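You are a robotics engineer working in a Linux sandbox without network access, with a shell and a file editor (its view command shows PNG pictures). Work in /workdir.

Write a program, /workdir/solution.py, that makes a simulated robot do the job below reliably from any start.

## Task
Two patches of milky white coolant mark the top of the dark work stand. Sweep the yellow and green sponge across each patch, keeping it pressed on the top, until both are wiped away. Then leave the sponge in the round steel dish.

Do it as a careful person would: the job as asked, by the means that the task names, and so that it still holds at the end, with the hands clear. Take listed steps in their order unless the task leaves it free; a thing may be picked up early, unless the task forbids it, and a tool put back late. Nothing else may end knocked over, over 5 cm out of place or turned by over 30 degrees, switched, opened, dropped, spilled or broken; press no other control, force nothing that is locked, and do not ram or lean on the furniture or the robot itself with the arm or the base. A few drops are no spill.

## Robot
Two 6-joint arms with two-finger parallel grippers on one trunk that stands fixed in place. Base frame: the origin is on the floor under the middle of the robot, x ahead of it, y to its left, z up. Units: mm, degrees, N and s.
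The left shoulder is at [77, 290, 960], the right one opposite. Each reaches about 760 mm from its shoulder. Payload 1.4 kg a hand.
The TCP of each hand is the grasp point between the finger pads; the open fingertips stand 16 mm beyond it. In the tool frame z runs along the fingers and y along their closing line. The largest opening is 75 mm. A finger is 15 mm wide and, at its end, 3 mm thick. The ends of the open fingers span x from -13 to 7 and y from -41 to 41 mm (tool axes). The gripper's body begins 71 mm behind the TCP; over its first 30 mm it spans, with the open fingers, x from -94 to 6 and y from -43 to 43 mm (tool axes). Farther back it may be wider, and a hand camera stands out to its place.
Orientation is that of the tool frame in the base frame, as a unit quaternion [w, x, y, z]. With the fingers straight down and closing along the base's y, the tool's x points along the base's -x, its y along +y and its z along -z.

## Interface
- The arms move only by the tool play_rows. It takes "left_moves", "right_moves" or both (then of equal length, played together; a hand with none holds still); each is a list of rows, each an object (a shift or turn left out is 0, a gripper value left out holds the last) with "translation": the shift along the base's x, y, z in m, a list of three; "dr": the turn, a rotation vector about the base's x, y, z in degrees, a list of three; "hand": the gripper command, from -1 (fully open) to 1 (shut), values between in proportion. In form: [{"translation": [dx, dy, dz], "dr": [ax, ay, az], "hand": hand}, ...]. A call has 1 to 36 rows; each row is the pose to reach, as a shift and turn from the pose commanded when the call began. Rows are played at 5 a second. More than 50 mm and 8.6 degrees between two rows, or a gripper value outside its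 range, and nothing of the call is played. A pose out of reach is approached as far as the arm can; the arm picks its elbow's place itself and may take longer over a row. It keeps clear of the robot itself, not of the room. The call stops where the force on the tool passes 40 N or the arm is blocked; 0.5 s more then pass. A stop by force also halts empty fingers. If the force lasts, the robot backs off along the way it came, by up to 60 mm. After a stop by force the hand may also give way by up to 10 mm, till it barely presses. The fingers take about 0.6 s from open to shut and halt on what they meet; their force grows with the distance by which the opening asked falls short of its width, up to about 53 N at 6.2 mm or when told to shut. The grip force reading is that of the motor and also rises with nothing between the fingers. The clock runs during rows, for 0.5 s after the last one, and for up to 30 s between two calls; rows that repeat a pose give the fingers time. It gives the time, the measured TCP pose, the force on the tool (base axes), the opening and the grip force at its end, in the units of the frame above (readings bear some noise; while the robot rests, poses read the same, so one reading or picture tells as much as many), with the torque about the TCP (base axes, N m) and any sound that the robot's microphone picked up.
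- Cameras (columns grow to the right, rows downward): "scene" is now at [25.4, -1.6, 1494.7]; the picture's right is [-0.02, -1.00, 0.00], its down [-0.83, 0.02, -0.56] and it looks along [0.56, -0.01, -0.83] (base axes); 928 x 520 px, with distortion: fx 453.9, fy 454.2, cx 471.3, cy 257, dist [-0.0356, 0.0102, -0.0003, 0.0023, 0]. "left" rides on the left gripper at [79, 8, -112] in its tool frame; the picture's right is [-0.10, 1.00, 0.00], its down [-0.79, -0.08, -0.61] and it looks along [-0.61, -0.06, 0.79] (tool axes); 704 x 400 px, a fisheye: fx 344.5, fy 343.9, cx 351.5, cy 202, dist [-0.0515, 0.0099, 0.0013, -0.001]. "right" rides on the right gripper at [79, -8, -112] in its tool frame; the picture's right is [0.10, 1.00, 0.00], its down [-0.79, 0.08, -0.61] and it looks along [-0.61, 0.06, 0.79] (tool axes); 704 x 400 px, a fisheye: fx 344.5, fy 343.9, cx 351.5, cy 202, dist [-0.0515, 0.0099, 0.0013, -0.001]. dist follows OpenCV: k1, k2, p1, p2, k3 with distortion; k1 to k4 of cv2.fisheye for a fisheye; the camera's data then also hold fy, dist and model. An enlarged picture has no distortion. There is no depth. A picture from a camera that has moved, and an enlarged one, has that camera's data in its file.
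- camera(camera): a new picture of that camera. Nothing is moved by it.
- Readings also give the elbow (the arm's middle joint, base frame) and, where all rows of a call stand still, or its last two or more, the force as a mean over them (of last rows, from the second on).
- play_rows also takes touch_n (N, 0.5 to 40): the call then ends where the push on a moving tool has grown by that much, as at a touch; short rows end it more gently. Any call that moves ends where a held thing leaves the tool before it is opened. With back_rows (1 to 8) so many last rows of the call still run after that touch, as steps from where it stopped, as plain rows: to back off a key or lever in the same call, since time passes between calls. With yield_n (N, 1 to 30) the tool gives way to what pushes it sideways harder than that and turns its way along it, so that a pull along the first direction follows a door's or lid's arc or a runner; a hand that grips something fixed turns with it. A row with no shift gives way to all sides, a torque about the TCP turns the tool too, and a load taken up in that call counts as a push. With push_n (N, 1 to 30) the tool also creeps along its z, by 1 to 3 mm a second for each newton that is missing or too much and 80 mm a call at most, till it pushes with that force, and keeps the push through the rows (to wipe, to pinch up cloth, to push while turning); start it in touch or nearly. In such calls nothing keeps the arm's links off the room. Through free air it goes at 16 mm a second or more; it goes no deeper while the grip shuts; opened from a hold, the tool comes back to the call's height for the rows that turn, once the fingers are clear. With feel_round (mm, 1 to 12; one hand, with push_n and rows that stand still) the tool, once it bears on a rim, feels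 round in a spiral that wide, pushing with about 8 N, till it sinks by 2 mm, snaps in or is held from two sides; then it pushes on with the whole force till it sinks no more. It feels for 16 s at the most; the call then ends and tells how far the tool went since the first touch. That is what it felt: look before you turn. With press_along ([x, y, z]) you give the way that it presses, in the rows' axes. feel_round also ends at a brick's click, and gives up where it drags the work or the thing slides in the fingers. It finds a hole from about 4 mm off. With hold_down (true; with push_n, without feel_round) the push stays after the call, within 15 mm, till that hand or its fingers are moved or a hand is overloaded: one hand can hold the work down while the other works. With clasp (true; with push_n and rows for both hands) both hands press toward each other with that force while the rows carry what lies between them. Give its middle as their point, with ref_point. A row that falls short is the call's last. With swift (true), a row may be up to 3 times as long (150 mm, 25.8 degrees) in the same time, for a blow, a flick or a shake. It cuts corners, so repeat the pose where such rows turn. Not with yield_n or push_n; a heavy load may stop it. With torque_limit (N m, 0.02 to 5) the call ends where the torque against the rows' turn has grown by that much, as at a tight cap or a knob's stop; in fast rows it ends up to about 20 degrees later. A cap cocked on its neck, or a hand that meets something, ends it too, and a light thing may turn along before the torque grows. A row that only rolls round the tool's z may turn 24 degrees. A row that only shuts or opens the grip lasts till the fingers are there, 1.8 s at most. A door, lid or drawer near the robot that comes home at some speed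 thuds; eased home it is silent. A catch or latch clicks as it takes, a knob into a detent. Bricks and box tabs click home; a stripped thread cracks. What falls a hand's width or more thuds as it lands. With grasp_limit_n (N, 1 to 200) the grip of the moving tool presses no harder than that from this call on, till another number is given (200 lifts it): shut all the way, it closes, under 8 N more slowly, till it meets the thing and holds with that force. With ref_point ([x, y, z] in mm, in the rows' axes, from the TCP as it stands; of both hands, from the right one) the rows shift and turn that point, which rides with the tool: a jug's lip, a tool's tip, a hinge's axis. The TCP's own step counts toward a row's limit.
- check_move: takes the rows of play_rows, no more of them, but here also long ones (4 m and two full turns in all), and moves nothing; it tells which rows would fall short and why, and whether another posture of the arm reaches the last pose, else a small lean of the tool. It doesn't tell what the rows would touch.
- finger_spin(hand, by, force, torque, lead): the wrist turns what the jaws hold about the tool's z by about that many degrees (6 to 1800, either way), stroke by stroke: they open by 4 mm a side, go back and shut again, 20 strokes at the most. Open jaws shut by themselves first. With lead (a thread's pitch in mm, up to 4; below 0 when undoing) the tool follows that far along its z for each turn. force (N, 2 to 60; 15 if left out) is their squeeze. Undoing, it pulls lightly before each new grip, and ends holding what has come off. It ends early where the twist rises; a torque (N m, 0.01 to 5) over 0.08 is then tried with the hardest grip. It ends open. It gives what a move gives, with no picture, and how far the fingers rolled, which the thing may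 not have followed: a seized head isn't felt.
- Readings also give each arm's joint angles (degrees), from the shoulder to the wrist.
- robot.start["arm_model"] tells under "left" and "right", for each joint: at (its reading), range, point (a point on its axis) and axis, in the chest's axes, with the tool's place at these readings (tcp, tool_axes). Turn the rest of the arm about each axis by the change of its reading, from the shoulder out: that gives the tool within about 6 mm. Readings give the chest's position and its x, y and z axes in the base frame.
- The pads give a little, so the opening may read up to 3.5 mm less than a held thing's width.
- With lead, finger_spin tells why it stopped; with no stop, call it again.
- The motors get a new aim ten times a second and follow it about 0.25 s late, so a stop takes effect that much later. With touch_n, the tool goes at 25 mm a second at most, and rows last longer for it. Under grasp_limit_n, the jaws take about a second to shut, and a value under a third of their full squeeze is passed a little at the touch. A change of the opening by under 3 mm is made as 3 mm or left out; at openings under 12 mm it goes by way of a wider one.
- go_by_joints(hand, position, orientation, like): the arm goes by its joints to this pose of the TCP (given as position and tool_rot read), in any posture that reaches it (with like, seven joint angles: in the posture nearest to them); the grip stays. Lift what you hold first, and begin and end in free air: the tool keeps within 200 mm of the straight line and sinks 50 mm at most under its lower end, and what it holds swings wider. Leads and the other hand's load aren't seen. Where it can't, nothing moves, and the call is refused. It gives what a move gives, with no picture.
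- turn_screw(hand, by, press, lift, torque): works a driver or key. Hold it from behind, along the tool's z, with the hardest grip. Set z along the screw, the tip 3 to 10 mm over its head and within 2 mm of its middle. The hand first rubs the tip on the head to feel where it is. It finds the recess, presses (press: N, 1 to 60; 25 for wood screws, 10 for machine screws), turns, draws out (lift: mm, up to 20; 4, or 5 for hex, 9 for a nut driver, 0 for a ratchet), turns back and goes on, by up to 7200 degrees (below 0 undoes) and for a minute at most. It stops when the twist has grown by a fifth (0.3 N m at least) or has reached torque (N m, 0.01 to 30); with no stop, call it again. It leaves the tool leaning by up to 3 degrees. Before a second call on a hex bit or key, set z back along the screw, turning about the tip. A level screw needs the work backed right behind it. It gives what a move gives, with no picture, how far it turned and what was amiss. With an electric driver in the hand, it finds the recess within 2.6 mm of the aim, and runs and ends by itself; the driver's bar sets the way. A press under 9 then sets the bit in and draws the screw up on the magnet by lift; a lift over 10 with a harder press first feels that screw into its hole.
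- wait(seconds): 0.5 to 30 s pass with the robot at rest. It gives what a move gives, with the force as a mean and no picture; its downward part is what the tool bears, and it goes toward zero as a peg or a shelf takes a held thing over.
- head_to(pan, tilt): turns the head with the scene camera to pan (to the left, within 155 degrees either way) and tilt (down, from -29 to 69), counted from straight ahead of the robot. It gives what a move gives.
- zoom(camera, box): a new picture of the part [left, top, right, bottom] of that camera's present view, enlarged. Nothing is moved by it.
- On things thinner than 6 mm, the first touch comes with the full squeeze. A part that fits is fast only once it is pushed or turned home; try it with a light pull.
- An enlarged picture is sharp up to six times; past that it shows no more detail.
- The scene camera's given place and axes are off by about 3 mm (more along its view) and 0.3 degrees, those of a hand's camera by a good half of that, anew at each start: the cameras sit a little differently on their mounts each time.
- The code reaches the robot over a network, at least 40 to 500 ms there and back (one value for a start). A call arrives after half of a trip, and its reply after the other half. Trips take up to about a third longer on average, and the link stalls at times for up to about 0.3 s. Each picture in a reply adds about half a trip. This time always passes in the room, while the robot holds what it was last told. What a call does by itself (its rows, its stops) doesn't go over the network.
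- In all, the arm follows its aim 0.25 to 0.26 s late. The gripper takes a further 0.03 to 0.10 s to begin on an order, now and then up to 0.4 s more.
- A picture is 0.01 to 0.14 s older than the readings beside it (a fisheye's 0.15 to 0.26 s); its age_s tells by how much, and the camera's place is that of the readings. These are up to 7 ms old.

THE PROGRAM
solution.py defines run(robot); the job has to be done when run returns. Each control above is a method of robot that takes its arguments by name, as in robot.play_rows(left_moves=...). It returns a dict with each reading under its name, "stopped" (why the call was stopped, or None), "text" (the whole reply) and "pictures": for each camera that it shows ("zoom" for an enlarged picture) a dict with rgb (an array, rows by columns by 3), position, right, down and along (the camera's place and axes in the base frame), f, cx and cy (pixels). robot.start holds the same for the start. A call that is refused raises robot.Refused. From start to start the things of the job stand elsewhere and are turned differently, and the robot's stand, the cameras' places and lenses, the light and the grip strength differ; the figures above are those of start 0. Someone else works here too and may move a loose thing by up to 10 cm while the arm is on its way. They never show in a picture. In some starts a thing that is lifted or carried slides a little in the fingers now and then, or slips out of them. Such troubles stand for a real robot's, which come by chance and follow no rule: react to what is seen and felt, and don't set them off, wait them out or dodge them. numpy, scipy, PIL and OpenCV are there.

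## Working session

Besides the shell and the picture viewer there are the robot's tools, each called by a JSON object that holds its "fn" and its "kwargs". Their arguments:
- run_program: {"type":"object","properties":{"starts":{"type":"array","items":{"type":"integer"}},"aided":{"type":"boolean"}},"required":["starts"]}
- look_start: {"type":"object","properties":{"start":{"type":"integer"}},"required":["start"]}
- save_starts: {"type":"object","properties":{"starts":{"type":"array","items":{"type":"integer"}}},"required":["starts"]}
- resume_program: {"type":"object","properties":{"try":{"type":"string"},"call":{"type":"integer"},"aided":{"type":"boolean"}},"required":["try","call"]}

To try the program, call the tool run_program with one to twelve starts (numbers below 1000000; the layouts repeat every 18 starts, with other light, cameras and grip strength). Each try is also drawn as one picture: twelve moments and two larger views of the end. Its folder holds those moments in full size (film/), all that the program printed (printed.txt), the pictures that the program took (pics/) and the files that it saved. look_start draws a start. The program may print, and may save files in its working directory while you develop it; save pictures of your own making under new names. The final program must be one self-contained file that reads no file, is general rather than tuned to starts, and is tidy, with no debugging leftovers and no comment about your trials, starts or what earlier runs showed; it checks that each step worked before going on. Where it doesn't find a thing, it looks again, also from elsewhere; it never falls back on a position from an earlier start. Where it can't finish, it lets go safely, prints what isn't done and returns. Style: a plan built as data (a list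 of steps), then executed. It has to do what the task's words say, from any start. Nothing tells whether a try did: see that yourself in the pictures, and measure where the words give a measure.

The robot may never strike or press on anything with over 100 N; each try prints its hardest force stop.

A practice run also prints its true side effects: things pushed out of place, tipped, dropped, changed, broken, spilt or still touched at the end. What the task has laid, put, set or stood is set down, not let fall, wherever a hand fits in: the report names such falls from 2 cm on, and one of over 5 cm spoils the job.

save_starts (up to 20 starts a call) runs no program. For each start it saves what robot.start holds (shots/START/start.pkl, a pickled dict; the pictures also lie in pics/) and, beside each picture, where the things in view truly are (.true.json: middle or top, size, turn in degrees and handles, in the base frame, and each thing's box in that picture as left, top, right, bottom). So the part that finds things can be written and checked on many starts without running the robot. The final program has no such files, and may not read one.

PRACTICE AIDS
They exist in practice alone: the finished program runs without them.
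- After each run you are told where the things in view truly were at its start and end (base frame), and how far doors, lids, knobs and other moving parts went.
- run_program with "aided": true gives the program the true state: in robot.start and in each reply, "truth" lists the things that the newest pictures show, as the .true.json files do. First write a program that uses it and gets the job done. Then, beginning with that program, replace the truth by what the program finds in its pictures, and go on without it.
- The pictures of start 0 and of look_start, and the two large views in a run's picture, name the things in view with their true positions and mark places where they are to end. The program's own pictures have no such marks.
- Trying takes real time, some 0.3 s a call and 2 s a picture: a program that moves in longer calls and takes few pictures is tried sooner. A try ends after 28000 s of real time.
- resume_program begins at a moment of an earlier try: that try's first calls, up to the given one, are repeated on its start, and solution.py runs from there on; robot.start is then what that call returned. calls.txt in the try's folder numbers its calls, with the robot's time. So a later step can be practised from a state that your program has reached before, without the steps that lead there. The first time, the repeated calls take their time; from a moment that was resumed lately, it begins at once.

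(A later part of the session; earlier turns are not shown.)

```bash
cd /workdir && ls && wc -l dev/*.py && sed -n 1,420p dev/core.py
```

```text
dev
pics
runs
shots
solution.py
start0
view
    36 dev/base.py
  1013 dev/core.py
   922 dev/core_v1.py
    26 dev/e1.py
    26 dev/e2.py
    14 dev/e3.py
    42 dev/harness.py
    36 dev/kin.py
    13 dev/masks.py
     9 dev/mont.py
    12 dev/pics.py
    20 dev/reach.py
     7 dev/t1.py
    32 dev/t2.py
    18 dev/t3.py
    13 dev/t4.py
    23 dev/t5.py
    34 dev/t6.py
    29 dev/t7.py
    11 dev/t8.py
    57 dev/vis0.py
  2393 total
"""Wipe the two coolant patches off the work stand with the sponge, then leave it in the dish.

Lengths are in mm, angles in degrees and forces in N. A pose is a 4 x 4 matrix in the base frame.
"""
from collections import namedtuple
from itertools import product

import cv2
import numpy as np
from scipy import ndimage
from scipy.optimize import least_squares
from scipy.spatial.transform import Rotation

# Sizes of the furniture and of the things of the job.
TOP = 720.0
SPONGE_LENGTH, SPONGE_WIDTH, SPONGE_HEIGHT = 95.0, 65.0, 32.0
SPONGE_CORNER, SPONGE_GREEN = 7.5, 4.0
DISH_RADIUS, DISH_HEIGHT = 74.0, 42.0
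TALLEST = 90

# The plan view covers what the arms can reach, at one pixel a millimetre.
PLAN_ORIGIN = np.array([200.0, -360.0])
PLAN_SHAPE = (660, 720)

# Points on the outside of the gripper and of its camera, in the tool frame.
GRIPPER = np.array(
    [(x, y, -71) for x in (-94, -60, -27, 6) for y in (-58, -30, 0, 30, 58)]
    + [(x, y, -30) for x in (-45, -20, 6) for y in (-52, 52)]
    + [(x, y, -97) for x in (64, 94) for y in (-22, 0, 22)]
    + [(x, y, -127) for x in (64, 94) for y in (-22, 0, 22)], float)
FINGERTIP = np.array([7.0, 0.0, 16.0])
TIP_HEIGHT = 12.0
OPEN, PINCH, SHUT = -1.0, 0.2, 0.9

# Stages of the way down to a grasp, as distances from it along the fingers.
HOVER, POISED, ENTERED = 55.0, 31.0, 11.0

UP = np.array([0.0, 0.0, 1.0])
DIRECTIONS = np.array([(np.cos(a), np.sin(a)) for a in np.radians(np.arange(0, 360, 5))])


class Trouble(Exception):
    """A step did not work out; the message says what was seen or felt."""


# ---------------------------------------------------------------------------------- geometry

def make_pose(position, rotation=np.eye(3)):
    pose = np.eye(4)
    pose[:3, :3], pose[:3, 3] = rotation, position
    return pose


def turn(vector):
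    return Rotation.from_rotvec(vector, degrees=True).as_matrix()


def turn_between(a, b):
    """The rotation vector, in base axes, that takes pose a to pose b."""
    return Rotation.from_matrix(b[:3, :3] @ a[:3, :3].T).as_rotvec(degrees=True)


def pointing_down(yaw=0.0, pitch=0.0, roll=0.0):
    """Fingers down, leaned away from the hand's camera by pitch and along the jaws by roll."""
    return turn(UP * yaw) @ turn([roll, 0, 0]) @ turn([0, 180 - pitch, 0])


def heading(pose):
    return np.degrees(np.arctan2(-pose[0, 1], pose[1, 1]))


def shifted(pose, shift):
    return make_pose(pose[:3, 3] + shift, pose[:3, :3])


def backed_off(tool, distance):
    return shifted(tool, -distance * tool[:3, 2])


def lying_at(xy, yaw):
    """The pose of the sponge as it lies on the top: origin in its middle, x along its length."""
    return make_pose([xy[0], xy[1], TOP + SPONGE_HEIGHT / 2], turn(UP * yaw))


def transform(poses, points):
    return points @ np.swapaxes(poses[..., :3, :3], -1, -2) + poses[..., None, :3, 3]


def path_between(a, b, step):
    """Poses along the straight way from a to b; the wrist never turns round through the back."""
    swing = heading(b) - heading(a)
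    lean = turn_between(a, make_pose(b[:3, 3], turn(-UP * swing) @ b[:3, :3]))
    shift = b[:3, 3] - a[:3, 3]
    count = int(max(np.linalg.norm(shift) / step, (abs(swing) + np.linalg.norm(lean)) / 6)) + 1
    return [make_pose(a[:3, 3] + s * shift, turn(UP * s * swing) @ turn(s * lean) @ a[:3, :3])
            for s in np.arange(1, count + 1) / count]


def sponge_outline(height):
    """Points round the sponge at a height over its middle, in its own frame."""
    arc = np.radians(np.linspace(0, 90, 7))
    corner = (np.array([SPONGE_LENGTH, SPONGE_WIDTH]) / 2
              + SPONGE_CORNER * (np.c_[np.cos(arc), np.sin(arc)] - 1))
    ring = np.vstack([corner * signs for signs in product((1, -1), repeat=2)])
    return np.c_[ring, np.full(len(ring), height)]


SPONGE = np.vstack([sponge_outline(SPONGE_HEIGHT / 2), sponge_outline(-SPONGE_HEIGHT / 2)])
SPONGE_FACE = np.vstack([sponge_outline(SPONGE_HEIGHT / 2 - down) for down in (0, SPONGE_GREEN)])
SPONGE_SOLE = np.array([(x, y, -SPONGE_HEIGHT / 2)
                        for x in np.linspace(-0.5, 0.5, 7) * SPONGE_LENGTH
                        for y in np.linspace(-0.5, 0.5, 5) * SPONGE_WIDTH])


class Kinematics:
    """One arm's model, to judge many tool poses at once before any of them is tried."""

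    def __init__(self, start, side):
        model = start["arm_model"][side]
        chest = make_pose(start["chest position"], np.array(start["chest axes"]).T)
        used = np.linalg.norm(model["axis"], axis=1) > 0.5
        self.rest = np.array(model["at"])[used]
        self.limits = np.array(model["range"])[used] + [7, -7]
        self.limits[2, 0] = 24
        self.points = transform(chest, np.array(model["point"])[used])
        self.axes = np.array(model["axis"])[used] @ chest[:3, :3].T
        self.tool = chest @ make_pose(model["tcp"], np.array(model["tool_axes"]).T)
        self.base = self.points[0, :2]

    def forward(self, angles):
        """Tool poses, and the places and axes of the joints, for rows of joint angles."""
        frames = np.tile(np.eye(4), (len(angles), 1, 1))
        places, axes = [], []
        for point, axis, change in zip(self.points, self.axes, (angles - self.rest).T):
            places.append(frames[:, :3, :3] @ point + frames[:, :3, 3])
            axes.append(frames[:, :3, :3] @ axis)
            joint = np.tile(np.eye(4), (len(angles), 1, 1))
            joint[:, :3, :3] = turn(change[:, None] * axis)
            joint[:, :3, 3] = point - joint[:, :3, :3] @ point
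            frames = frames @ joint
        return frames @ self.tool, np.stack(places, 1), np.stack(axes, 1)

    def solve(self, goals):
        """Whether each pose is reached well inside the joints' ranges, and the joints' places."""
        goals = np.asarray(goals)
        angles = np.tile([20.0, 50.0, 80.0, 40.0, 90.0, 0.0], (len(goals), 1))
        for _ in range(20):
            tools, places, axes = self.forward(angles)
            twist = Rotation.from_matrix(goals[:, :3, :3] @ tools[:, :3, :3].swapaxes(1, 2))
            miss = np.c_[goals[:, :3, 3] - tools[:, :3, 3], 200 * twist.as_rotvec()]
            effect = np.dstack([np.cross(axes, tools[:, None, :3, 3] - places), 200 * axes])
            step = np.degrees(np.linalg.solve(effect @ effect.swapaxes(1, 2) + 200 * np.eye(6),
                                              effect @ miss[..., None])[..., 0])
            angles += step / np.maximum(1, np.abs(step).max(1, keepdims=True) / 25)
            angles[:, 2] = np.maximum(angles[:, 2], 20)
        angles[:, 5] = (angles[:, 5] + 180) % 360 - 180
        inside = ((angles > self.limits[:, 0]) & (angles < self.limits[:, 1])).all(1)
        return inside & (np.linalg.norm(miss, axis=1) < 2), places


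# ------------------------------------------------------------------------------------ seeing

def camera_axes(picture):
    return np.column_stack([picture["right"], picture["down"], picture["along"]])


def intrinsics(picture):
    return np.array([[picture["f"], 0, picture["cx"]],
                     [0, picture.get("fy", picture["f"]), picture["cy"]], [0, 0, 1.0]])


def sight_lines(picture, points):
    """Where points lie on the camera's ideal image plane, one unit ahead of it."""
    local = (np.atleast_2d(points) - picture["position"]) @ camera_axes(picture)
    return local[:, :2] / local[:, 2:]


def fisheye_pixels(picture, points):
    return cv2.fisheye.distortPoints(sight_lines(picture, points)[:, None], intrinsics(picture),
                                     np.array(picture["dist"], float))[:, 0]


def plan_view(picture, height):
    """An enlarged scene picture redrawn as seen from above; rows run along x, columns along y."""
    corner = np.r_[PLAN_ORIGIN, TOP + height] - picture["position"]
    warp = intrinsics(picture) @ camera_axes(picture).T @ np.c_[[0, 1, 0], [1, 0, 0], corner]
    return cv2.warpPerspective(picture["rgb"].astype(np.float32), warp, PLAN_SHAPE[::-1],
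                               flags=cv2.INTER_LINEAR | cv2.WARP_INVERSE_MAP,
                               borderMode=cv2.BORDER_REPLICATE)


def plan_points(mask):
    return np.argwhere(mask) + PLAN_ORIGIN


def plan_lookup(plan, points):
    cells = np.clip(np.rint(points[..., :2] - PLAN_ORIGIN), 0, np.array(PLAN_SHAPE) - 1)
    return plan[cells[..., 0].astype(int), cells[..., 1].astype(int)]


def plan_shadow(picture, points):
    """The part of the plan view that a convex body hides from the scene camera."""
    eye = picture["position"]
    cells = eye[:2] + (points - eye)[:, :2] * (eye[2] - TOP) / (eye[2] - points[:, 2:]) - PLAN_ORIGIN
    return convex_mask(cells[:, ::-1], PLAN_SHAPE)


def grown(mask, by):
    """A mask widened by so many pixels, or narrowed if that is negative."""
    disc = cv2.getStructuringElement(cv2.MORPH_ELLIPSE, (2 * abs(by) + 1,) * 2)
    return (cv2.dilate if by > 0 else cv2.erode)(mask.astype(np.uint8), disc) > 0


def blobs(mask, least):
    count, labels, stats, _ = cv2.connectedComponentsWithStats(mask.astype(np.uint8), None, 4)
    return [labels == k for k in range(1, count) if stats[k, cv2.CC_STAT_AREA] >= least]


def hull_points(mask):
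    return cv2.convexHull(cv2.findNonZero(mask.astype(np.uint8)))


def convex_mask(pixels, shape):
    hull = cv2.convexHull(np.rint(pixels).astype(np.int32))
    return cv2.fillConvexPoly(np.zeros(shape, np.uint8), hull, 1) > 0


def gradient(image, blur=1.2):
    smooth = cv2.GaussianBlur(image, (0, 0), blur)
    return cv2.Sobel(smooth, -1, 1, 0) / 8, cv2.Sobel(smooth, -1, 0, 1) / 8


def sharpness(image):
    """The strength of crisp edges; the soft borders of shadows and glare hardly count."""
    return np.hypot(*gradient(image)) - np.hypot(*gradient(image, 4))


def sponge_green(rgb):
    """The mask of the sponge's scouring face. Its yellow is no guide: bright light bleaches it."""
    r, g, b = np.moveaxis(cv2.GaussianBlur(rgb.astype(np.float32), (0, 0), 0.8), 2, 0)
    return (g - np.maximum(r, b) > 0.12 * g + 3) & (b - r < 0.5 * (g - r))


def find_sponge(picture):
    """The pose of the lying sponge in a scene picture, from the outline of its upper face."""
    for face in blobs(grown(grown(sponge_green(plan_view(picture, SPONGE_HEIGHT - 2)), -2), 2), 4000):
        (column, row), sides, angle = cv2.minAreaRect(hull_points(face))
        if abs(max(sides) - SPONGE_LENGTH) < 14 and abs(min(sides) - SPONGE_WIDTH) < 12:
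            return lying_at(PLAN_ORIGIN + [row, column], (sides[0] > sides[1]) * 90 - angle)
    return None


def find_dish(picture):
    """The middle of the dish in a scene picture: a circle of its rim's size that is bright inside."""
    grey = plan_view(picture, DISH_HEIGHT).mean(2)
    gx, gy = gradient(grey)
    strength = gx ** 2 + gy ** 2 + 6 ** 2
    y, x = np.mgrid[-80:81, -80:81]
    radius = np.hypot(x, y) + 1e-6
    ring = np.exp(-0.5 * ((radius - DISH_RADIUS) / 1.5) ** 2)
    ring /= ring.sum() * radius ** 2
    rim = (cv2.filter2D((gx ** 2 - gy ** 2) / strength, -1, ring * (x ** 2 - y ** 2))
           + cv2.filter2D(2 * gx * gy / strength, -1, ring * 2 * x * y))
    rim[cv2.blur(grey, (101, 101)) < 0.9 * np.median(grey)] = 0
    best = np.unravel_index(rim.argmax(), rim.shape)
    return PLAN_ORIGIN + best if rim[best] > 0.22 else None


class Stand:
    """The stand's top as a clear scene picture shows it: bare places, patches and clutter."""

    def __init__(self, picture, dish, sponge, patches=()):
        view = plan_view(picture, 0)
        smooth = ~grown(sharpness(view).max(2) > 4, 1)
        tint = cv2.blur((view[..., 1] - view[..., 0]) / (view[..., 1] + 20), (5, 5))
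        cores = blobs(grown(smooth & (tint < np.median(tint[200:450, 200:520]) + 0.06), -8), 20000)
        if not cores:
            raise Trouble("the stand's top is not in view")
        outline = cv2.boxPoints(cv2.minAreaRect(hull_points(max(cores, key=np.sum))))
        top = grown(convex_mask(outline, PLAN_SHAPE), 8)
        self.inset = ndimage.distance_transform_edt(top)
        rim = np.array([(*(dish + DISH_RADIUS * (0.85 + 0.15 * up) * way), TOP + up * DISH_HEIGHT)
                        for way in DIRECTIONS for up in (0, 1)])
        known = grown(plan_shadow(picture, rim) | plan_shadow(picture, transform(sponge, SPONGE)), 6)
        regions = blobs(grown(grown(smooth & top & ~known, -2), 2), 400)
        bare = max(regions, key=np.sum)
        if not patches:
            scores = np.array([self._patch_score(region, view, bare, known) for region in regions])
            patches = [grown(regions[k], 5) for k in np.argsort(-scores)[:2] if scores[k] > 0.95]
        self.patches = patches
        for patch in patches:
            known |= grown(patch, 8)
        self.clutter = self._heights(picture, grown(grown(~bare & ~known, -3), 2))

    @staticmethod
    def _patch_score(region, view, bare, known):
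        """A patch is pale, creamier than the top and flat: bare top lies all round it."""
        ring = grown(region, 18) & ~grown(region, 12) & ~known
        if region.sum() > 8000 or not (ring & bare).any():
            return 0
        inside, around = view[region].mean(0), view[bare].mean(0)
        if inside.mean() < np.median(view[ring & bare]) + 20:
            return 0
        blueness = inside[2] / inside[1] / (around[2] / around[1])
        return (ring & bare).sum() / ring.sum() + 10 * (0.985 - blueness)

    def _heights(self, picture, covered):
        """How tall a thing standing at each place could be and still fit into the covered pixels."""
        eye = picture["position"]
        foot = (eye[:2] - PLAN_ORIGIN)[::-1]
        heights = np.zeros(PLAN_SHAPE, np.float32)
        standing = covered & (self.inset > 4)
        for height in range(10, TALLEST + 1, 10):
            heights[standing] = height
            scale = (eye[2] - TOP) / (eye[2] - TOP - height)
            standing &= cv2.warpAffine(grown(covered, 2).astype(np.uint8),
                                       np.c_[scale * np.eye(2), (1 - scale) * foot],
                                       PLAN_SHAPE[::-1], borderValue=1,
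                                       flags=cv2.INTER_NEAREST | cv2.WARP_INVERSE_MAP) > 0
        return heights


def remains(picture, patch):
    """Points of pale coolant that a scene picture still shows on and round a patch."""
    view = plan_view(picture, 0).mean(2)
    edges = np.hypot(*gradient(view)) > 6
    lift = cv2.GaussianBlur(view, (0, 0), 1.0)
    lift -= cv2.morphologyEx(lift, cv2.MORPH_OPEN, np.ones((71, 71), np.uint8))
    area = grown(patch, 10)
    level = np.percentile(lift[grown(patch, 20) & ~area], 50)
    pale = grown(edges, 2) & area & (lift > level + 20)
    return plan_points(sum(blobs(pale, 8), np.zeros(PLAN_SHAPE)))


def fit_sponge(picture, guess, leeway):
    """The sponge's pose that explains its green outline in a hand picture, or None if none does.
    The guess is taken to be right within the leeway."""
    zone = SPONGE_FACE + np.sign(SPONGE_FACE) * [leeway, leeway, 0]
    zone = convex_mask(fisheye_pixels(picture, transform(guess, zone)), picture["rgb"].shape[:2])
    faces = blobs(grown(grown(sponge_green(picture["rgb"]) & zone, -2), 2), 1500)
    if not faces:
        return None
    outline = cv2.fisheye.undistortPoints(hull_points(max(faces, key=np.sum)).astype(float),
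                                          intrinsics(picture), np.array(picture["dist"], float))
    seen = (outline[:, 0] @ DIRECTIONS.T).max(0)

    def pose_of(x):
        return make_pose(x[:3], turn([x[3], x[4], 0]) @ turn(UP * x[5]))

    def misfit(x):
        drawn = (sight_lines(picture, transform(pose_of(x), SPONGE_FACE)) @ DIRECTIONS.T).max(0)
        return np.r_[picture["f"] * (drawn - seen), 0.3 * x[3:5]]

    fit = least_squares(misfit, np.r_[guess[:3, 3], 0, 0, heading(guess)], loss="soft_l1")
    fit = least_squares(misfit, fit.x, loss="cauchy")
    good = np.percentile(np.abs(fit.fun), 70) < 2.0 and np.hypot(*fit.x[3:5]) < 14
    return pose_of(fit.x) if good else None


def find_fingertip(picture, expected):
    """How many pixels from the expected one the shut fingers end, dark against the sponge's face."""
    column, row = np.rint(expected).astype(int)
    window = picture["rgb"][row - 16:row + 20, column - 24:column + 25]
    dark = ~sponge_green(window) & (window[..., 1] < np.median(window[:5, :, 1]))
    for finger in blobs(grown(grown(dark, -2), 2), 100):
        rows, columns = np.nonzero(finger)
        end = rows < rows.min() + 6
        miss = np.array([column - 24 + columns[end].mean(), row - 16 + rows.min()]) - expected
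        if finger[-1].any() and end.sum() < 130 and np.abs(miss).max() < 12:
            return miss
    return None


def find_sponge_end(picture, jaws):
    """The row of a hand picture in which the green face ends that runs out from the jaws."""
    column, row = np.rint(jaws).astype(int)
    green = sponge_green(picture["rgb"])[:row, column - 20:column + 20].mean(1) > 0.4
    runs = blobs(grown(grown(green[:, None], 3), -3), 25)
    return int(max(runs, key=np.sum).argmax()) if runs else None


# ------------------------------------------------------------------------------------ moving

class Link:
    """The robot, with its latest readings."""

    def __init__(self, robot):
        self.robot, self.now = robot, robot.start

    def call(self, control, **arguments):
        try:
            reply = getattr(self.robot, control)(**arguments)
        except self.robot.Refused as refusal:
            raise Trouble(f"{control} was refused: {refusal}") from refusal
        if "left_position" in reply:
            self.now = reply
        return reply

    def picture(self, camera):
        return self.call("camera", camera=camera)["pictures"][camera]


class Hand:
    """One arm. Its joints are soft, so `aim` is the commanded pose and `pose` the measured one."""

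    def __init__(self, link, side):
        self.link, self.side = link, side
        self.model = Kinematics(link.now, side)
        self.outward = 1 if side == "left" else -1
        self.aim = self.pose
        self.camera_error = None

    def reading(self, name):
        return self.link.now[f"{self.side}_{name}"]

    @property
    def pose(self):
        w, x, y, z = self.reading("tool_rot")
        return make_pose(self.reading("position"), Rotation.from_quat([x, y, z, w]).as_matrix())
```

```bash
cd /workdir && sed -n 420,1013p dev/core.py
```

```text
    @property
    def support(self):
        """The upward force on the tool."""
        return self.reading("contact_force")[2]

    @property
    def squeezing(self):
        return self.reading("grip_force") > 2.5 and 15 < self.reading("finger_gap") < 60

    def picture(self):
        picture = self.link.picture(self.side)
        if self.camera_error is None:
            return picture
        return dict(picture, position=picture["position"] - camera_axes(picture) @ self.camera_error)

    def pixel_of(self, picture, point):
        """Where a point of the tool frame lies in this hand's picture."""
        return fisheye_pixels(picture, transform(self.pose, np.array([point], float)))[0]

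    def calibrate_camera(self):
        """Over the sponge, learns from the shut fingers how far the camera sits off its place."""
        self.grip(SHUT)
        picture = self.picture()
        miss = find_fingertip(picture, self.pixel_of(picture, FINGERTIP))
        if miss is not None:
            reach = np.linalg.norm(transform(self.pose, FINGERTIP[None]) - picture["position"])
            self.camera_error = np.r_[miss, 0] * reach / picture["f"]
        self.grip(OPEN)

    def play(self, poses, grip=None):
        """Runs through the poses and returns why the robot stopped early, or None."""
        for first in range(0, len(poses), 36):
            part = poses[first:first + 36]
            rows = [{"translation": ((pose[:3, 3] - self.aim[:3, 3]) / 1000).tolist(),
                     "dr": turn_between(self.aim, pose).tolist()} for pose in part]
            if grip is not None:
                rows = [dict(row, hand=grip) for row in rows]
            stopped = self.link.call("play_rows", **{f"{self.side}_moves": rows})["stopped"]
            self.aim = self.pose if stopped else part[-1]
            if stopped:
                return stopped
        return None

    def move(self, goal, step=25, rest=0):
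        """Moves the aim to the goal. A sponge that yields in the jaws is reported as lost, so
        such a stop counts only if the squeeze has gone too."""
        for _ in range(4):
            stopped = self.play(path_between(self.aim, goal, step) + [goal] * rest)
            if not (stopped and "left the tool" in stopped and self.squeezing):
                break
        if stopped:
            raise Trouble(f"the {self.side} arm {stopped}")
        if np.linalg.norm(self.pose[:3, 3] - goal[:3, 3]) > 50:
            self.aim = self.pose
            raise Trouble(f"the {self.side} arm fell short of its goal")

    def lack(self, goal):
        """What the measured position lacks to a goal, along the goal's tool axes."""
        return (goal - self.pose)[:3, 3] @ goal[:3, :3]

    def settle(self, goal, within, tries=6):
        """Shifts the aim until the measured pose is at the goal, within so much along each axis."""
        for _ in range(tries):
            twist = turn_between(self.pose, goal)
            if (np.abs(self.lack(goal)) < within).all() and np.linalg.norm(twist) < 2:
                return
            self.move(make_pose((self.aim + goal - self.pose)[:3, 3],
                                turn(twist) @ self.aim[:3, :3]), 12)

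    def creep(self, goal):
        """Goes along the fingers to the goal in short steps, each only while the jaws are centred:
        over a longer way the joints' friction would lead them astray."""
        for _ in range(30):
            ahead, across, deeper = self.lack(goal)
            if deeper < 1.5:
                return
            step = [ahead * (abs(ahead) > 4), across, min(deeper, 4) * (abs(across) < 1.5)]
            self.move(shifted(self.aim, goal[:3, :3] @ step))
        raise Trouble(f"the {self.side} hand does not get down to the sponge")

    def lower(self, level, force, deepest):
        """Lowers the tool near a level until it bears with that force or is so far below it;
        returns the force reading in free air."""
        self.move(shifted(self.aim, -UP * 2), rest=2)
        unloaded = self.support
        for _ in range(20):
            self.move(shifted(self.aim, -UP * 3), rest=2)
            depth = level - self.pose[2, 3]
            if depth > deepest or (self.support - unloaded > force and depth > -7):
                break
        return unloaded

    def grip(self, command):
        """Sets the jaws. The yielding sponge can end such a call early, so it is repeated."""
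        for _ in range(4):
            if not self.play([self.aim] * 5, grip=command):
                return

    def rise(self, height):
        """Takes the TCP up to a height over the top, drawing in if the arm is nearly stretched."""
        here = self.pose
        lift = TOP + height - here[2, 3]
        if lift <= 0:
            return
        inward = np.r_[self.model.base - here[:2, 3], 0]
        inward /= np.linalg.norm(inward)
        goals = [shifted(here, UP * lift + inward * drawn) for drawn in (0, 15, 30, 45, 60, 80)]
        self.move(goals[int(np.argmax(self.model.solve(goals)[0]))])

    def park(self, aside=0):
        """Takes the empty hand up and out of the scene camera's view of the stand."""
        goal = make_pose([240, self.outward * (285 + aside), 1000], pointing_down(0, 5))
        if np.linalg.norm(self.pose[:3, 3] - goal[:3, 3]) > 30:
            self.rise(TALLEST + 50)
            self.move(goal, 35)


# How the sponge is held: the tool's pose in the sponge's frame; the shift and the tilt by which
# the arm's readings differ from the scene; and the row where the sponge ends in the hand's picture.
Hold = namedtuple("Hold", "hand grasp shift tilt end")


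def grasp_leaning(pitch, roll):
    """The tool's pose, in the sponge's frame, with the jaws across the middle of its width."""
    rotation = pointing_down(0, pitch, roll)
    tips = np.array([(x, y, FINGERTIP[2]) for x in (-13, 7) for y in (-35, 35)]) @ rotation.T
    middle = np.array([0, 0, FINGERTIP[2] - 10]) @ rotation.T - [3, 0, 0]
    lowest = TIP_HEIGHT - 0.45 * abs(roll) - SPONGE_HEIGHT / 2
    return make_pose([-middle[0], -middle[1], lowest - tips[:, 2].min()], rotation)


# The most upright grasps come first.
GRASPS = [grasp_leaning(*lean) for lean in sorted(
    product(range(-5, 21, 5), (0, -4, 4)), key=lambda lean: abs(lean[0] - 5) + 3 * abs(lean[1]))]


# ----------------------------------------------------------------------------------- the job

class Job:
    """What is known about the stand, and the actions that the plan's steps are made of."""

    def __init__(self, robot):
        self.link = Link(robot)
        self.hands = [Hand(self.link, side) for side in ("left", "right")]
        self.head = None
        self.scene = None
        self.stand = self.dish = self.sponge = self.hold = None
        self.patches = []
        self.unwiped = []

    # Looking.

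    def aim_head(self, pan=0, tilt=58):
        if self.head != (pan, tilt):
            self.link.call("head_to", pan=pan, tilt=tilt)
            self.head, self.scene = (pan, tilt), self.link.picture("scene")

    def look(self, low=PLAN_ORIGIN + 20, high=PLAN_ORIGIN + PLAN_SHAPE - 20):
        """An enlarged scene picture of the top between two corners."""
        corners = [(x, y, TOP) for x in (low[0], high[0]) for y in (low[1], high[1])]
        pixels = (sight_lines(self.scene, np.array(corners)) * self.scene["f"]
                  + [self.scene["cx"], self.scene["cy"]])
        pixels = np.clip(pixels, 0, self.scene["rgb"].shape[1::-1])
        box = [int(value) for value in (*pixels.min(0), *pixels.max(0))]
        return self.link.call("zoom", camera="scene", box=box)["pictures"]["zoom"]

    def survey(self):
        """With both hands empty and aside, finds the dish, the sponge, the patches and the clutter."""
        missing = None
        for pan, tilt, aside in ((0, 58, 0), (12, 52, 0), (-12, 64, 35), (0, 46, 35)):
            for hand in self.hands:
                hand.park(aside)
            self.aim_head(pan, tilt)
            picture = self.look()
            dish, sponge = find_dish(picture), find_sponge(picture)
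            if dish is None or sponge is None:
                missing = "the dish" if dish is None else "the sponge"
                continue
            self.dish, self.sponge = dish, sponge
            self.stand = Stand(picture, dish, sponge, self.patches)
            if len(self.stand.patches) == 2:
                self.patches = self.stand.patches
                return
            missing = "a patch"
        raise Trouble(f"{missing} was not found from any view")

    def dish_has_moved(self):
        """Looks for the dish anew and notes where it is."""
        dish = find_dish(self.look())
        if dish is None:
            return False
        moved = np.linalg.norm(dish - self.dish) > 6
        self.dish = dish
        return moved

    # Judging poses.

    def nearest_hand(self, xy):
        return min(self.hands, key=lambda hand: np.linalg.norm(hand.model.base - xy))

    def obstacles(self, margin, with_dish=True):
        """The heights of the things on the top, widened by a margin."""
        heights = self.stand.clutter.copy()
        if with_dish:
            middle = np.rint(self.dish - PLAN_ORIGIN).astype(int)[::-1].tolist()
            disc = cv2.circle(np.zeros_like(heights), middle, int(DISH_RADIUS), DISH_HEIGHT, -1)
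            heights = np.maximum(heights, disc)
        return cv2.dilate(heights, cv2.getStructuringElement(cv2.MORPH_ELLIPSE,
                                                             (2 * margin + 1,) * 2))

    @staticmethod
    def clear(poses, points, heights):
        """For each pose, whether points that ride with it stay above the obstacles."""
        placed = transform(np.asarray(poses), points)
        below = plan_lookup(heights, placed)
        return ((below == 0) | (placed[..., 2] - TOP > below + 8)).all(-1)

    def usable(self, hand, tools, heights):
        """For each tool pose, whether the arm reaches it and the gripper touches nothing."""
        tools = np.reshape(tools, (-1, 4, 4))
        fine = self.clear(tools, GRIPPER, heights)
        if fine.any():
            fine[fine] = hand.model.solve(tools[fine])[0]
        return fine

    def best_grasp(self, hand, lying):
        """The most upright grasp that works on any of these sponge poses, and the poses (with
        either end ahead) on which it does; None if there is no such grasp."""
        heights = self.obstacles(10)
        lying = np.array([pose @ make_pose(np.zeros(3), turn(UP * half))
                          for pose in lying for half in (0, 180)]).reshape(-1, 4, 4)
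        for grasp in GRASPS:
            fine = self.usable(hand, lying @ grasp, heights)
            fine[fine] = self.usable(hand, lying[fine] @ backed_off(grasp, HOVER), heights)
            if fine.any():
                return grasp, lying[fine]
        return None

    def tool_for(self, sponge):
        """The tool pose, as the arm reads it, that brings the held sponge to a pose."""
        hold = self.hold
        return make_pose(sponge[:3, 3] + hold.shift, hold.tilt @ sponge[:3, :3]) @ hold.grasp

    def held_pose(self):
        """Where the held sponge is in the scene."""
        pose = self.hold.hand.pose @ np.linalg.inv(self.hold.grasp)
        return make_pose(pose[:3, 3] - self.hold.shift, self.hold.tilt.T @ pose[:3, :3])

    def free_places(self):
        """Poses in which the held sponge can be set down well on the top, clear of everything."""
        grid = np.zeros(PLAN_SHAPE, bool)
        grid[::20, ::20] = True
        places = np.array([lying_at(xy, yaw) for yaw in range(-90, 91, 15)
                           for xy in plan_points(grid & (self.stand.inset > 75))])
        places = places[self.clear(places, SPONGE_SOLE, self.obstacles(22))]
        heights = self.obstacles(15)
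        for height in (0, 40):
            tools = [self.tool_for(shifted(place, UP * height)) for place in places]
            places = places[self.usable(self.hold.hand, tools, heights)]
        if not len(places):
            raise Trouble("there is no free place for the sponge")
        return places

    def efforts(self, places):
        """How far each place is from the held sponge, a degree of turn counting as a millimetre."""
        here = self.held_pose()
        return np.array([np.linalg.norm((place - here)[:2, 3]) + abs(heading(place) - heading(here))
                         for place in places])

    # Handling the sponge.

    @staticmethod
    def approach(hand, tool):
        """Brings the empty hand over the clutter and down to a pose near the sponge."""
        inward = np.r_[hand.model.base - tool[:2, 3], 0]
        hand.move(shifted(tool, 70 * UP + 40 * inward / np.linalg.norm(inward)), 35)
        hand.move(tool)

    @staticmethod
    def sight(hand, expected, leeway):
        """The sponge's pose by the hand's camera; it has to lie about as expected."""
        sponge = fit_sponge(hand.picture(), expected, leeway + 8)
        if (sponge is None or np.linalg.norm((sponge - expected)[:3, 3]) > leeway
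                or abs(heading(np.linalg.inv(expected) @ sponge)) > 15):
            raise Trouble("the sponge does not lie as it was seen")
        return sponge

    def line_up(self, hand, sponge, grasp):
        """Lowers the open jaws round the sponge by the hand's camera; returns the sponge's pose."""
        sponge = self.sight(hand, sponge, 32)
        hand.settle(backed_off(sponge @ grasp, POISED), (4, 3, 3))
        if hand.camera_error is None:
            hand.calibrate_camera()
        for distance in (POISED - 4, ENTERED, 0):
            sponge = self.sight(hand, sponge, 12)
            hand.creep(backed_off(sponge @ grasp, distance))
        return self.sight(hand, sponge, 12)

    @staticmethod
    def sponge_end(hand):
        picture = hand.picture()
        end = find_sponge_end(picture, hand.pixel_of(picture, (12, 0, 0)))
        if end is None or not hand.squeezing:
            raise Trouble("the sponge is not between the jaws")
        return end

    def pick_up(self, hand):
        """Takes the sponge from where the last survey saw it; False if the jaws do not reach it."""
        found = self.best_grasp(hand, [self.sponge])
        if found is None:
            return False
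        grasp, (planned, *_) = found
        self.approach(hand, backed_off(planned @ grasp, HOVER))
        sponge = self.line_up(hand, planned, grasp)
        hand.grip(PINCH)
        self.hold = Hold(hand, np.linalg.inv(sponge) @ hand.pose, (sponge - planned)[:3, 3],
                         sponge[:3, :3] @ turn(-UP * heading(sponge)), self.sponge_end(hand))
        self.lift(25)
        self.check_hold()
        return True

    def draw_nearer(self, hand):
        """Presses the fingertips on the sponge and slides it to where the jaws can take it;
        False if there is no way to do so."""
        outward = self.sponge[:2, 3] - hand.model.base
        bearing = np.degrees(np.arctan2(outward[1], outward[0]))
        leans = [pointing_down(bearing, pitch) for pitch in range(10, 56, 5)]
        face = self.sponge[:3, 3] + turn(UP * bearing) @ [8, 0, SPONGE_HEIGHT / 2]
        tools = [make_pose(face - lean @ FINGERTIP, lean) for lean in leans]
        fine = self.usable(hand, [shifted(tool, UP * 28) for tool in tools], self.obstacles(10))
        if not fine.any():
            return False
        tool, heights, ends = tools[int(fine.argmax())], self.obstacles(4), []
        for distance, veer in product((50, 75, 100, 130), (0, -25, 25, -50, 50)):
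            shift = turn(UP * (bearing + veer)) @ [-distance, 0, 0]
            way = [shifted(self.sponge, part * shift) for part in (0.4, 0.6, 0.8, 1.0)]
            if (self.clear(way, SPONGE_SOLE, heights).all()
                    and self.clear([shifted(tool, shift)], GRIPPER, heights).all()
                    and plan_lookup(self.stand.inset, way[-1][:3, 3]) > 70):
                ends.append(way[-1])
        found = self.best_grasp(hand, ends)
        if found is None:
            return False
        self.approach(hand, shifted(tool, UP * 28))
        tool = shifted(tool, (self.sight(hand, self.sponge, 32) - self.sponge)[:3, 3])
        hand.grip(PINCH)
        hand.settle(shifted(tool, UP * 11), (4, 4, 4))
        hand.lower(tool[2, 3], force=3.0, deepest=4)
        shift = (found[1][0] - self.sponge)[:3, 3]
        hand.move(shifted(hand.aim, shift * (1 + 15 / np.linalg.norm(shift))), 8, rest=1)
        hand.move(shifted(hand.aim, UP * 50), 10)
        hand.grip(OPEN)
        return True

    def check_hold(self):
        """Makes sure that the sponge still sits in the jaws as it did."""
        before, end = self.hold.end, self.sponge_end(self.hold.hand)
        if abs(end - before) > 20:
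            self.hold = self.hold._replace(end=end)
            raise Trouble("the sponge has shifted in the jaws")

    def lift(self, height):
        """Raises the held sponge until its underside is so high over the top."""
        hand = self.hold.hand
        rise = TOP + height + SPONGE_HEIGHT / 2 - self.held_pose()[2, 3]
        if rise > 4:
            hand.settle(shifted(hand.pose, UP * rise), (20, 20, 6), tries=2)

    def carry(self, place, least_height=25):
        """Carries the sponge to above a place, no higher than the things on the way demand."""
        hand, heights = self.hold.hand, self.obstacles(15)
        here = self.held_pose()
        here = lying_at(here[:2, 3], heading(here))
        for height in range(least_height, TALLEST + 30, 10):
            way = np.array(path_between(shifted(here, UP * (height - 8)),
                                        shifted(place, UP * (height - 8)), 15))
            if (self.clear(way[2:], SPONGE_SOLE, heights).all()
                    and self.clear(way[2:] @ self.hold.grasp, GRIPPER, heights).all()):
                break
        self.lift(height)
        goal = self.tool_for(shifted(place, UP * height))
        hand.move(shifted(goal, UP * (hand.aim[2, 3] - hand.pose[2, 3])), 20)
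        self.check_hold()

    def touch_down(self, place, force, deepest):
        """Lowers the sponge onto a place; returns the force reading in free air."""
        hand, goal = self.hold.hand, self.tool_for(place)
        hand.settle(shifted(goal, UP * 11), (4, 4, 3))
        return hand.lower(goal[2, 3], force, deepest)

    def set_down(self, place):
        """Sets the sponge on a place, opens the jaws and draws the fingers back along themselves."""
        self.touch_down(place, force=2.0, deepest=4)
        hand, self.hold = self.hold.hand, None
        hand.grip(OPEN)
        hand.move(backed_off(hand.aim, HOVER + 15), 12)

    def sweeps_over(self, points):
        """Strokes that carry the sponge broadside right across the points, from bare top to bare
        top: the poses at their ends, along the line that keeps farthest from other things."""
        hand = self.hold.hand
        options = []
        for yaw, overrun in product(range(-120, 121, 10), (SPONGE_WIDTH / 2 + 4, 12)):
            axes = turn(UP * yaw)[:2, :2]
            low, high = (points @ axes).min(0), (points @ axes).max(0)
            middle, spread = (low[0] + high[0]) / 2, max(8, (high[0] - low[0]) / 2 - 22)
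            lanes = [[lying_at(axes @ (middle + side * spread, along), yaw)
                      for along in np.linspace(low[1] - overrun, high[1] + overrun, 5)]
                     for side in (0, 1, -1)]
            options.append((overrun, np.array(lanes)))
        poses = np.array([lanes.reshape(-1, 4, 4) for _, lanes in options])
        tools = np.array([[self.tool_for(pose) for pose in row] for row in poses])
        reached = self.usable(hand, tools.reshape(-1, 4, 4), self.obstacles(15))
        soles = transform(poses, SPONGE_SOLE)
        room = plan_lookup(ndimage.distance_transform_edt(self.obstacles(0) == 0), soles)
        room = room.min((1, 2))
        inset = plan_lookup(self.stand.inset, poses[..., :3, 3]).min(1)
        swing = np.array([abs(heading(row[0]) - heading(self.held_pose())) for row in poses])
        score = (np.minimum(room, 35) + np.minimum(inset, 55) / 2 - swing / 15
                 + [overrun / 2 for overrun, _ in options])
        score[~reached.reshape(len(options), -1).all(1) | (room < 3) | (inset < 15)] = -np.inf
        if np.isinf(score.max()):
            raise Trouble("there is no room to sweep across a patch")
        lanes = options[int(score.argmax())][1][:, (0, -1)]
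        return lanes[:, np.argsort(-plan_lookup(self.stand.inset, lanes[0, :, :3, 3]))]

    def wipe(self, points):
        """Sets the sponge down beside the points and sweeps it to and fro across them, pressed."""
        for _ in range(3):
            lanes = self.sweeps_over(points)
            self.carry(lanes[0, 0])
            if not self.dish_has_moved():
                break
        hand = self.hold.hand
        unloaded = self.touch_down(lanes[0, 0], force=4.5, deepest=10)
        level, lag, presses = hand.aim[2, 3], np.zeros((2, 3)), []
        for lane, end in product((0, 1, 2, 0), (1, 0)):
            goal = self.tool_for(lanes[lane, end])
            aim = shifted(goal, lag[end])
            aim[2, 3] = level
            hand.move(aim, 13, rest=2)
            if not hand.squeezing:
                raise Trouble("the sponge has slipped out of the jaws")
            lag[end, :2] = np.clip((aim - hand.pose)[:2, 3], -25, 25)
            presses.append(hand.support - unloaded)
            press, depth = np.mean(presses[-2:]), (goal - hand.pose)[2, 3]
            if press > 7 or depth > 12:
                level += 2
            elif press < 3 and depth < 9:
                level -= 2
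        self.lift(25)
        self.check_hold()

    def show_patches(self):
        """Holds the sponge over a place from which the arm hides no patch; False if there is none."""
        hand, eye = self.hold.hand, self.scene["position"]
        places = self.free_places()
        tools = np.array([self.tool_for(shifted(place, UP * 25)) for place in places])
        joints = hand.model.solve(tools)[1]
        links = [(joints[:, a] + s * (joints[:, b] - joints[:, a]))[:, None]
                 for a, b in ((1, 2), (2, 3), (3, 5)) for s in np.linspace(0, 1, 5)]
        gripper = [transform(tools, GRIPPER), transform(places, SPONGE_SOLE) + UP * 25]
        distance = ndimage.distance_transform_edt(sum(self.patches) == 0)
        view = np.full(len(places), 35.0)
        for parts, radius in ((links, 50), (gripper, 8)):
            points = np.concatenate(parts, 1)
            scale = (eye[2] - TOP) / (eye[2] - points[..., 2])
            shadow = eye[:2] + scale[..., None] * (points[..., :2] - eye[:2])
            view = np.minimum(view, (plan_lookup(distance, shadow) - radius * scale).min(1))
        best = int(np.argmax(view - self.efforts(places) / 20))
        if view[best] > 12:
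            self.carry(places[best])
        return view[best] > 12

    def note_remains(self):
        """Looks closely at where the patches were and keeps what is left of each."""
        points = plan_points(sum(self.patches))
        picture = self.look(points.min(0) - 60, points.max(0) + 60)
        found = [remains(picture, patch) for patch in self.patches]
        self.unwiped = [left for left in found if len(left)]

    def hand_over(self, taker):
        """Sets the sponge down in the midst of the places where the other hand takes it best."""
        found = self.best_grasp(taker, self.free_places())
        if found is None:
            raise Trouble("there is no place that both hands reach")
        good = [place for place in found[1] if abs(heading(place)) < 91]
        spots = np.array([(*place[:2, 3], heading(place)) for place in good])
        place = good[int(np.linalg.norm(spots - spots.mean(0), axis=1).argmin())]
        self.carry(place)
        self.set_down(place)

    def fetch(self, hand):
        """Gets the sponge into this hand, with the other one's help if need be."""
        helpers = sorted(self.hands, key=lambda other: other is not hand)
        for _ in range(5):
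            if self.hold and self.hold.hand is hand:
                return
            if self.hold:
                self.hand_over(hand)
            self.survey()
            if not any(self.pick_up(helper) or self.draw_nearer(helper) for helper in helpers):
                break
        raise Trouble("the sponge lies out of reach")

    def recover(self):
        """Sets the sponge down on a free place if it is held, opens the jaws and clears the hands."""
        if self.hold and self.hold.hand.squeezing:
            places = self.free_places()
            place = places[int(self.efforts(places).argmin())]
            self.carry(place)
            self.set_down(place)
        self.hold = None
        for hand in self.hands:
            if hand.reading("finger_gap") < 70:
                hand.grip(OPEN)
            if hand.pose[2, 3] < TOP + 60:
                hand.move(backed_off(hand.pose, HOVER), 12)
            hand.park()

    # The steps of the plan. Each first sees to what it needs, so it can be begun again.

    def find_things(self):
        self.recover()
        self.survey()
        self.unwiped = [plan_points(grown(patch, 3)) for patch in self.patches]

    def wipe_patches(self):
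        hand = self.nearest_hand(plan_points(sum(self.patches)).mean(0))
        for _ in range(3):
            while self.unwiped:
                self.fetch(hand)
                self.wipe(self.unwiped[0])
                self.unwiped.pop(0)
            if self.hold and not self.show_patches():
                self.recover()
            self.note_remains()
            if not self.unwiped:
                return
        raise Trouble("coolant is still seen on the top")

    def put_sponge_in_dish(self):
        self.fetch(self.nearest_hand(self.dish))
        hand = self.hold.hand
        for _ in range(4):
            here = heading(self.held_pose())
            places = [lying_at(self.dish, yaw)
                      for yaw in sorted(range(-90, 91, 15), key=lambda yaw: abs(yaw - here))]
            tools = [self.tool_for(shifted(place, UP * up)) for place in places for up in (0, 70)]
            fine = self.usable(hand, tools, self.obstacles(12)).reshape(-1, 2).all(1)
            if not fine.any():
                raise Trouble("the dish cannot be reached with this grasp")
            place = shifted(places[int(fine.argmax())], UP * 2)
            self.carry(place, int(DISH_HEIGHT) + 18)
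            hand.settle(self.tool_for(shifted(place, UP * (DISH_HEIGHT + 6))), (3, 3, 5))
            if not self.dish_has_moved():
                break
        self.set_down(place)
        self.survey()
        if np.linalg.norm(self.sponge[:2, 3] - self.dish) > 20:
            raise Trouble("the sponge does not lie in the dish")


Step = namedtuple("Step", "aim action attempts")

PLAN = [
    Step("find the patches, the sponge and the dish", Job.find_things, 2),
    Step("wipe both patches away", Job.wipe_patches, 8),
    Step("leave the sponge in the dish", Job.put_sponge_in_dish, 8),
]


def attempt(action, job, what):
    """Runs an action and tells whether it worked."""
    try:
        action(job)
    except Trouble as trouble:
        print(f"Trying to {what}: {trouble}.")
        return False
    return True


def run(robot):
    job = Job(robot)
    for index, step in enumerate(PLAN):
        for _ in range(step.attempts):
            if attempt(step.action, job, step.aim):
                break
            attempt(Job.recover, job, "let go and clear the hands")
        else:
            print("Not done: " + "; ".join(left.aim for left in PLAN[index:]) + ".")
            return
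    print("Done: both patches are wiped away and the sponge lies in the dish.")
```

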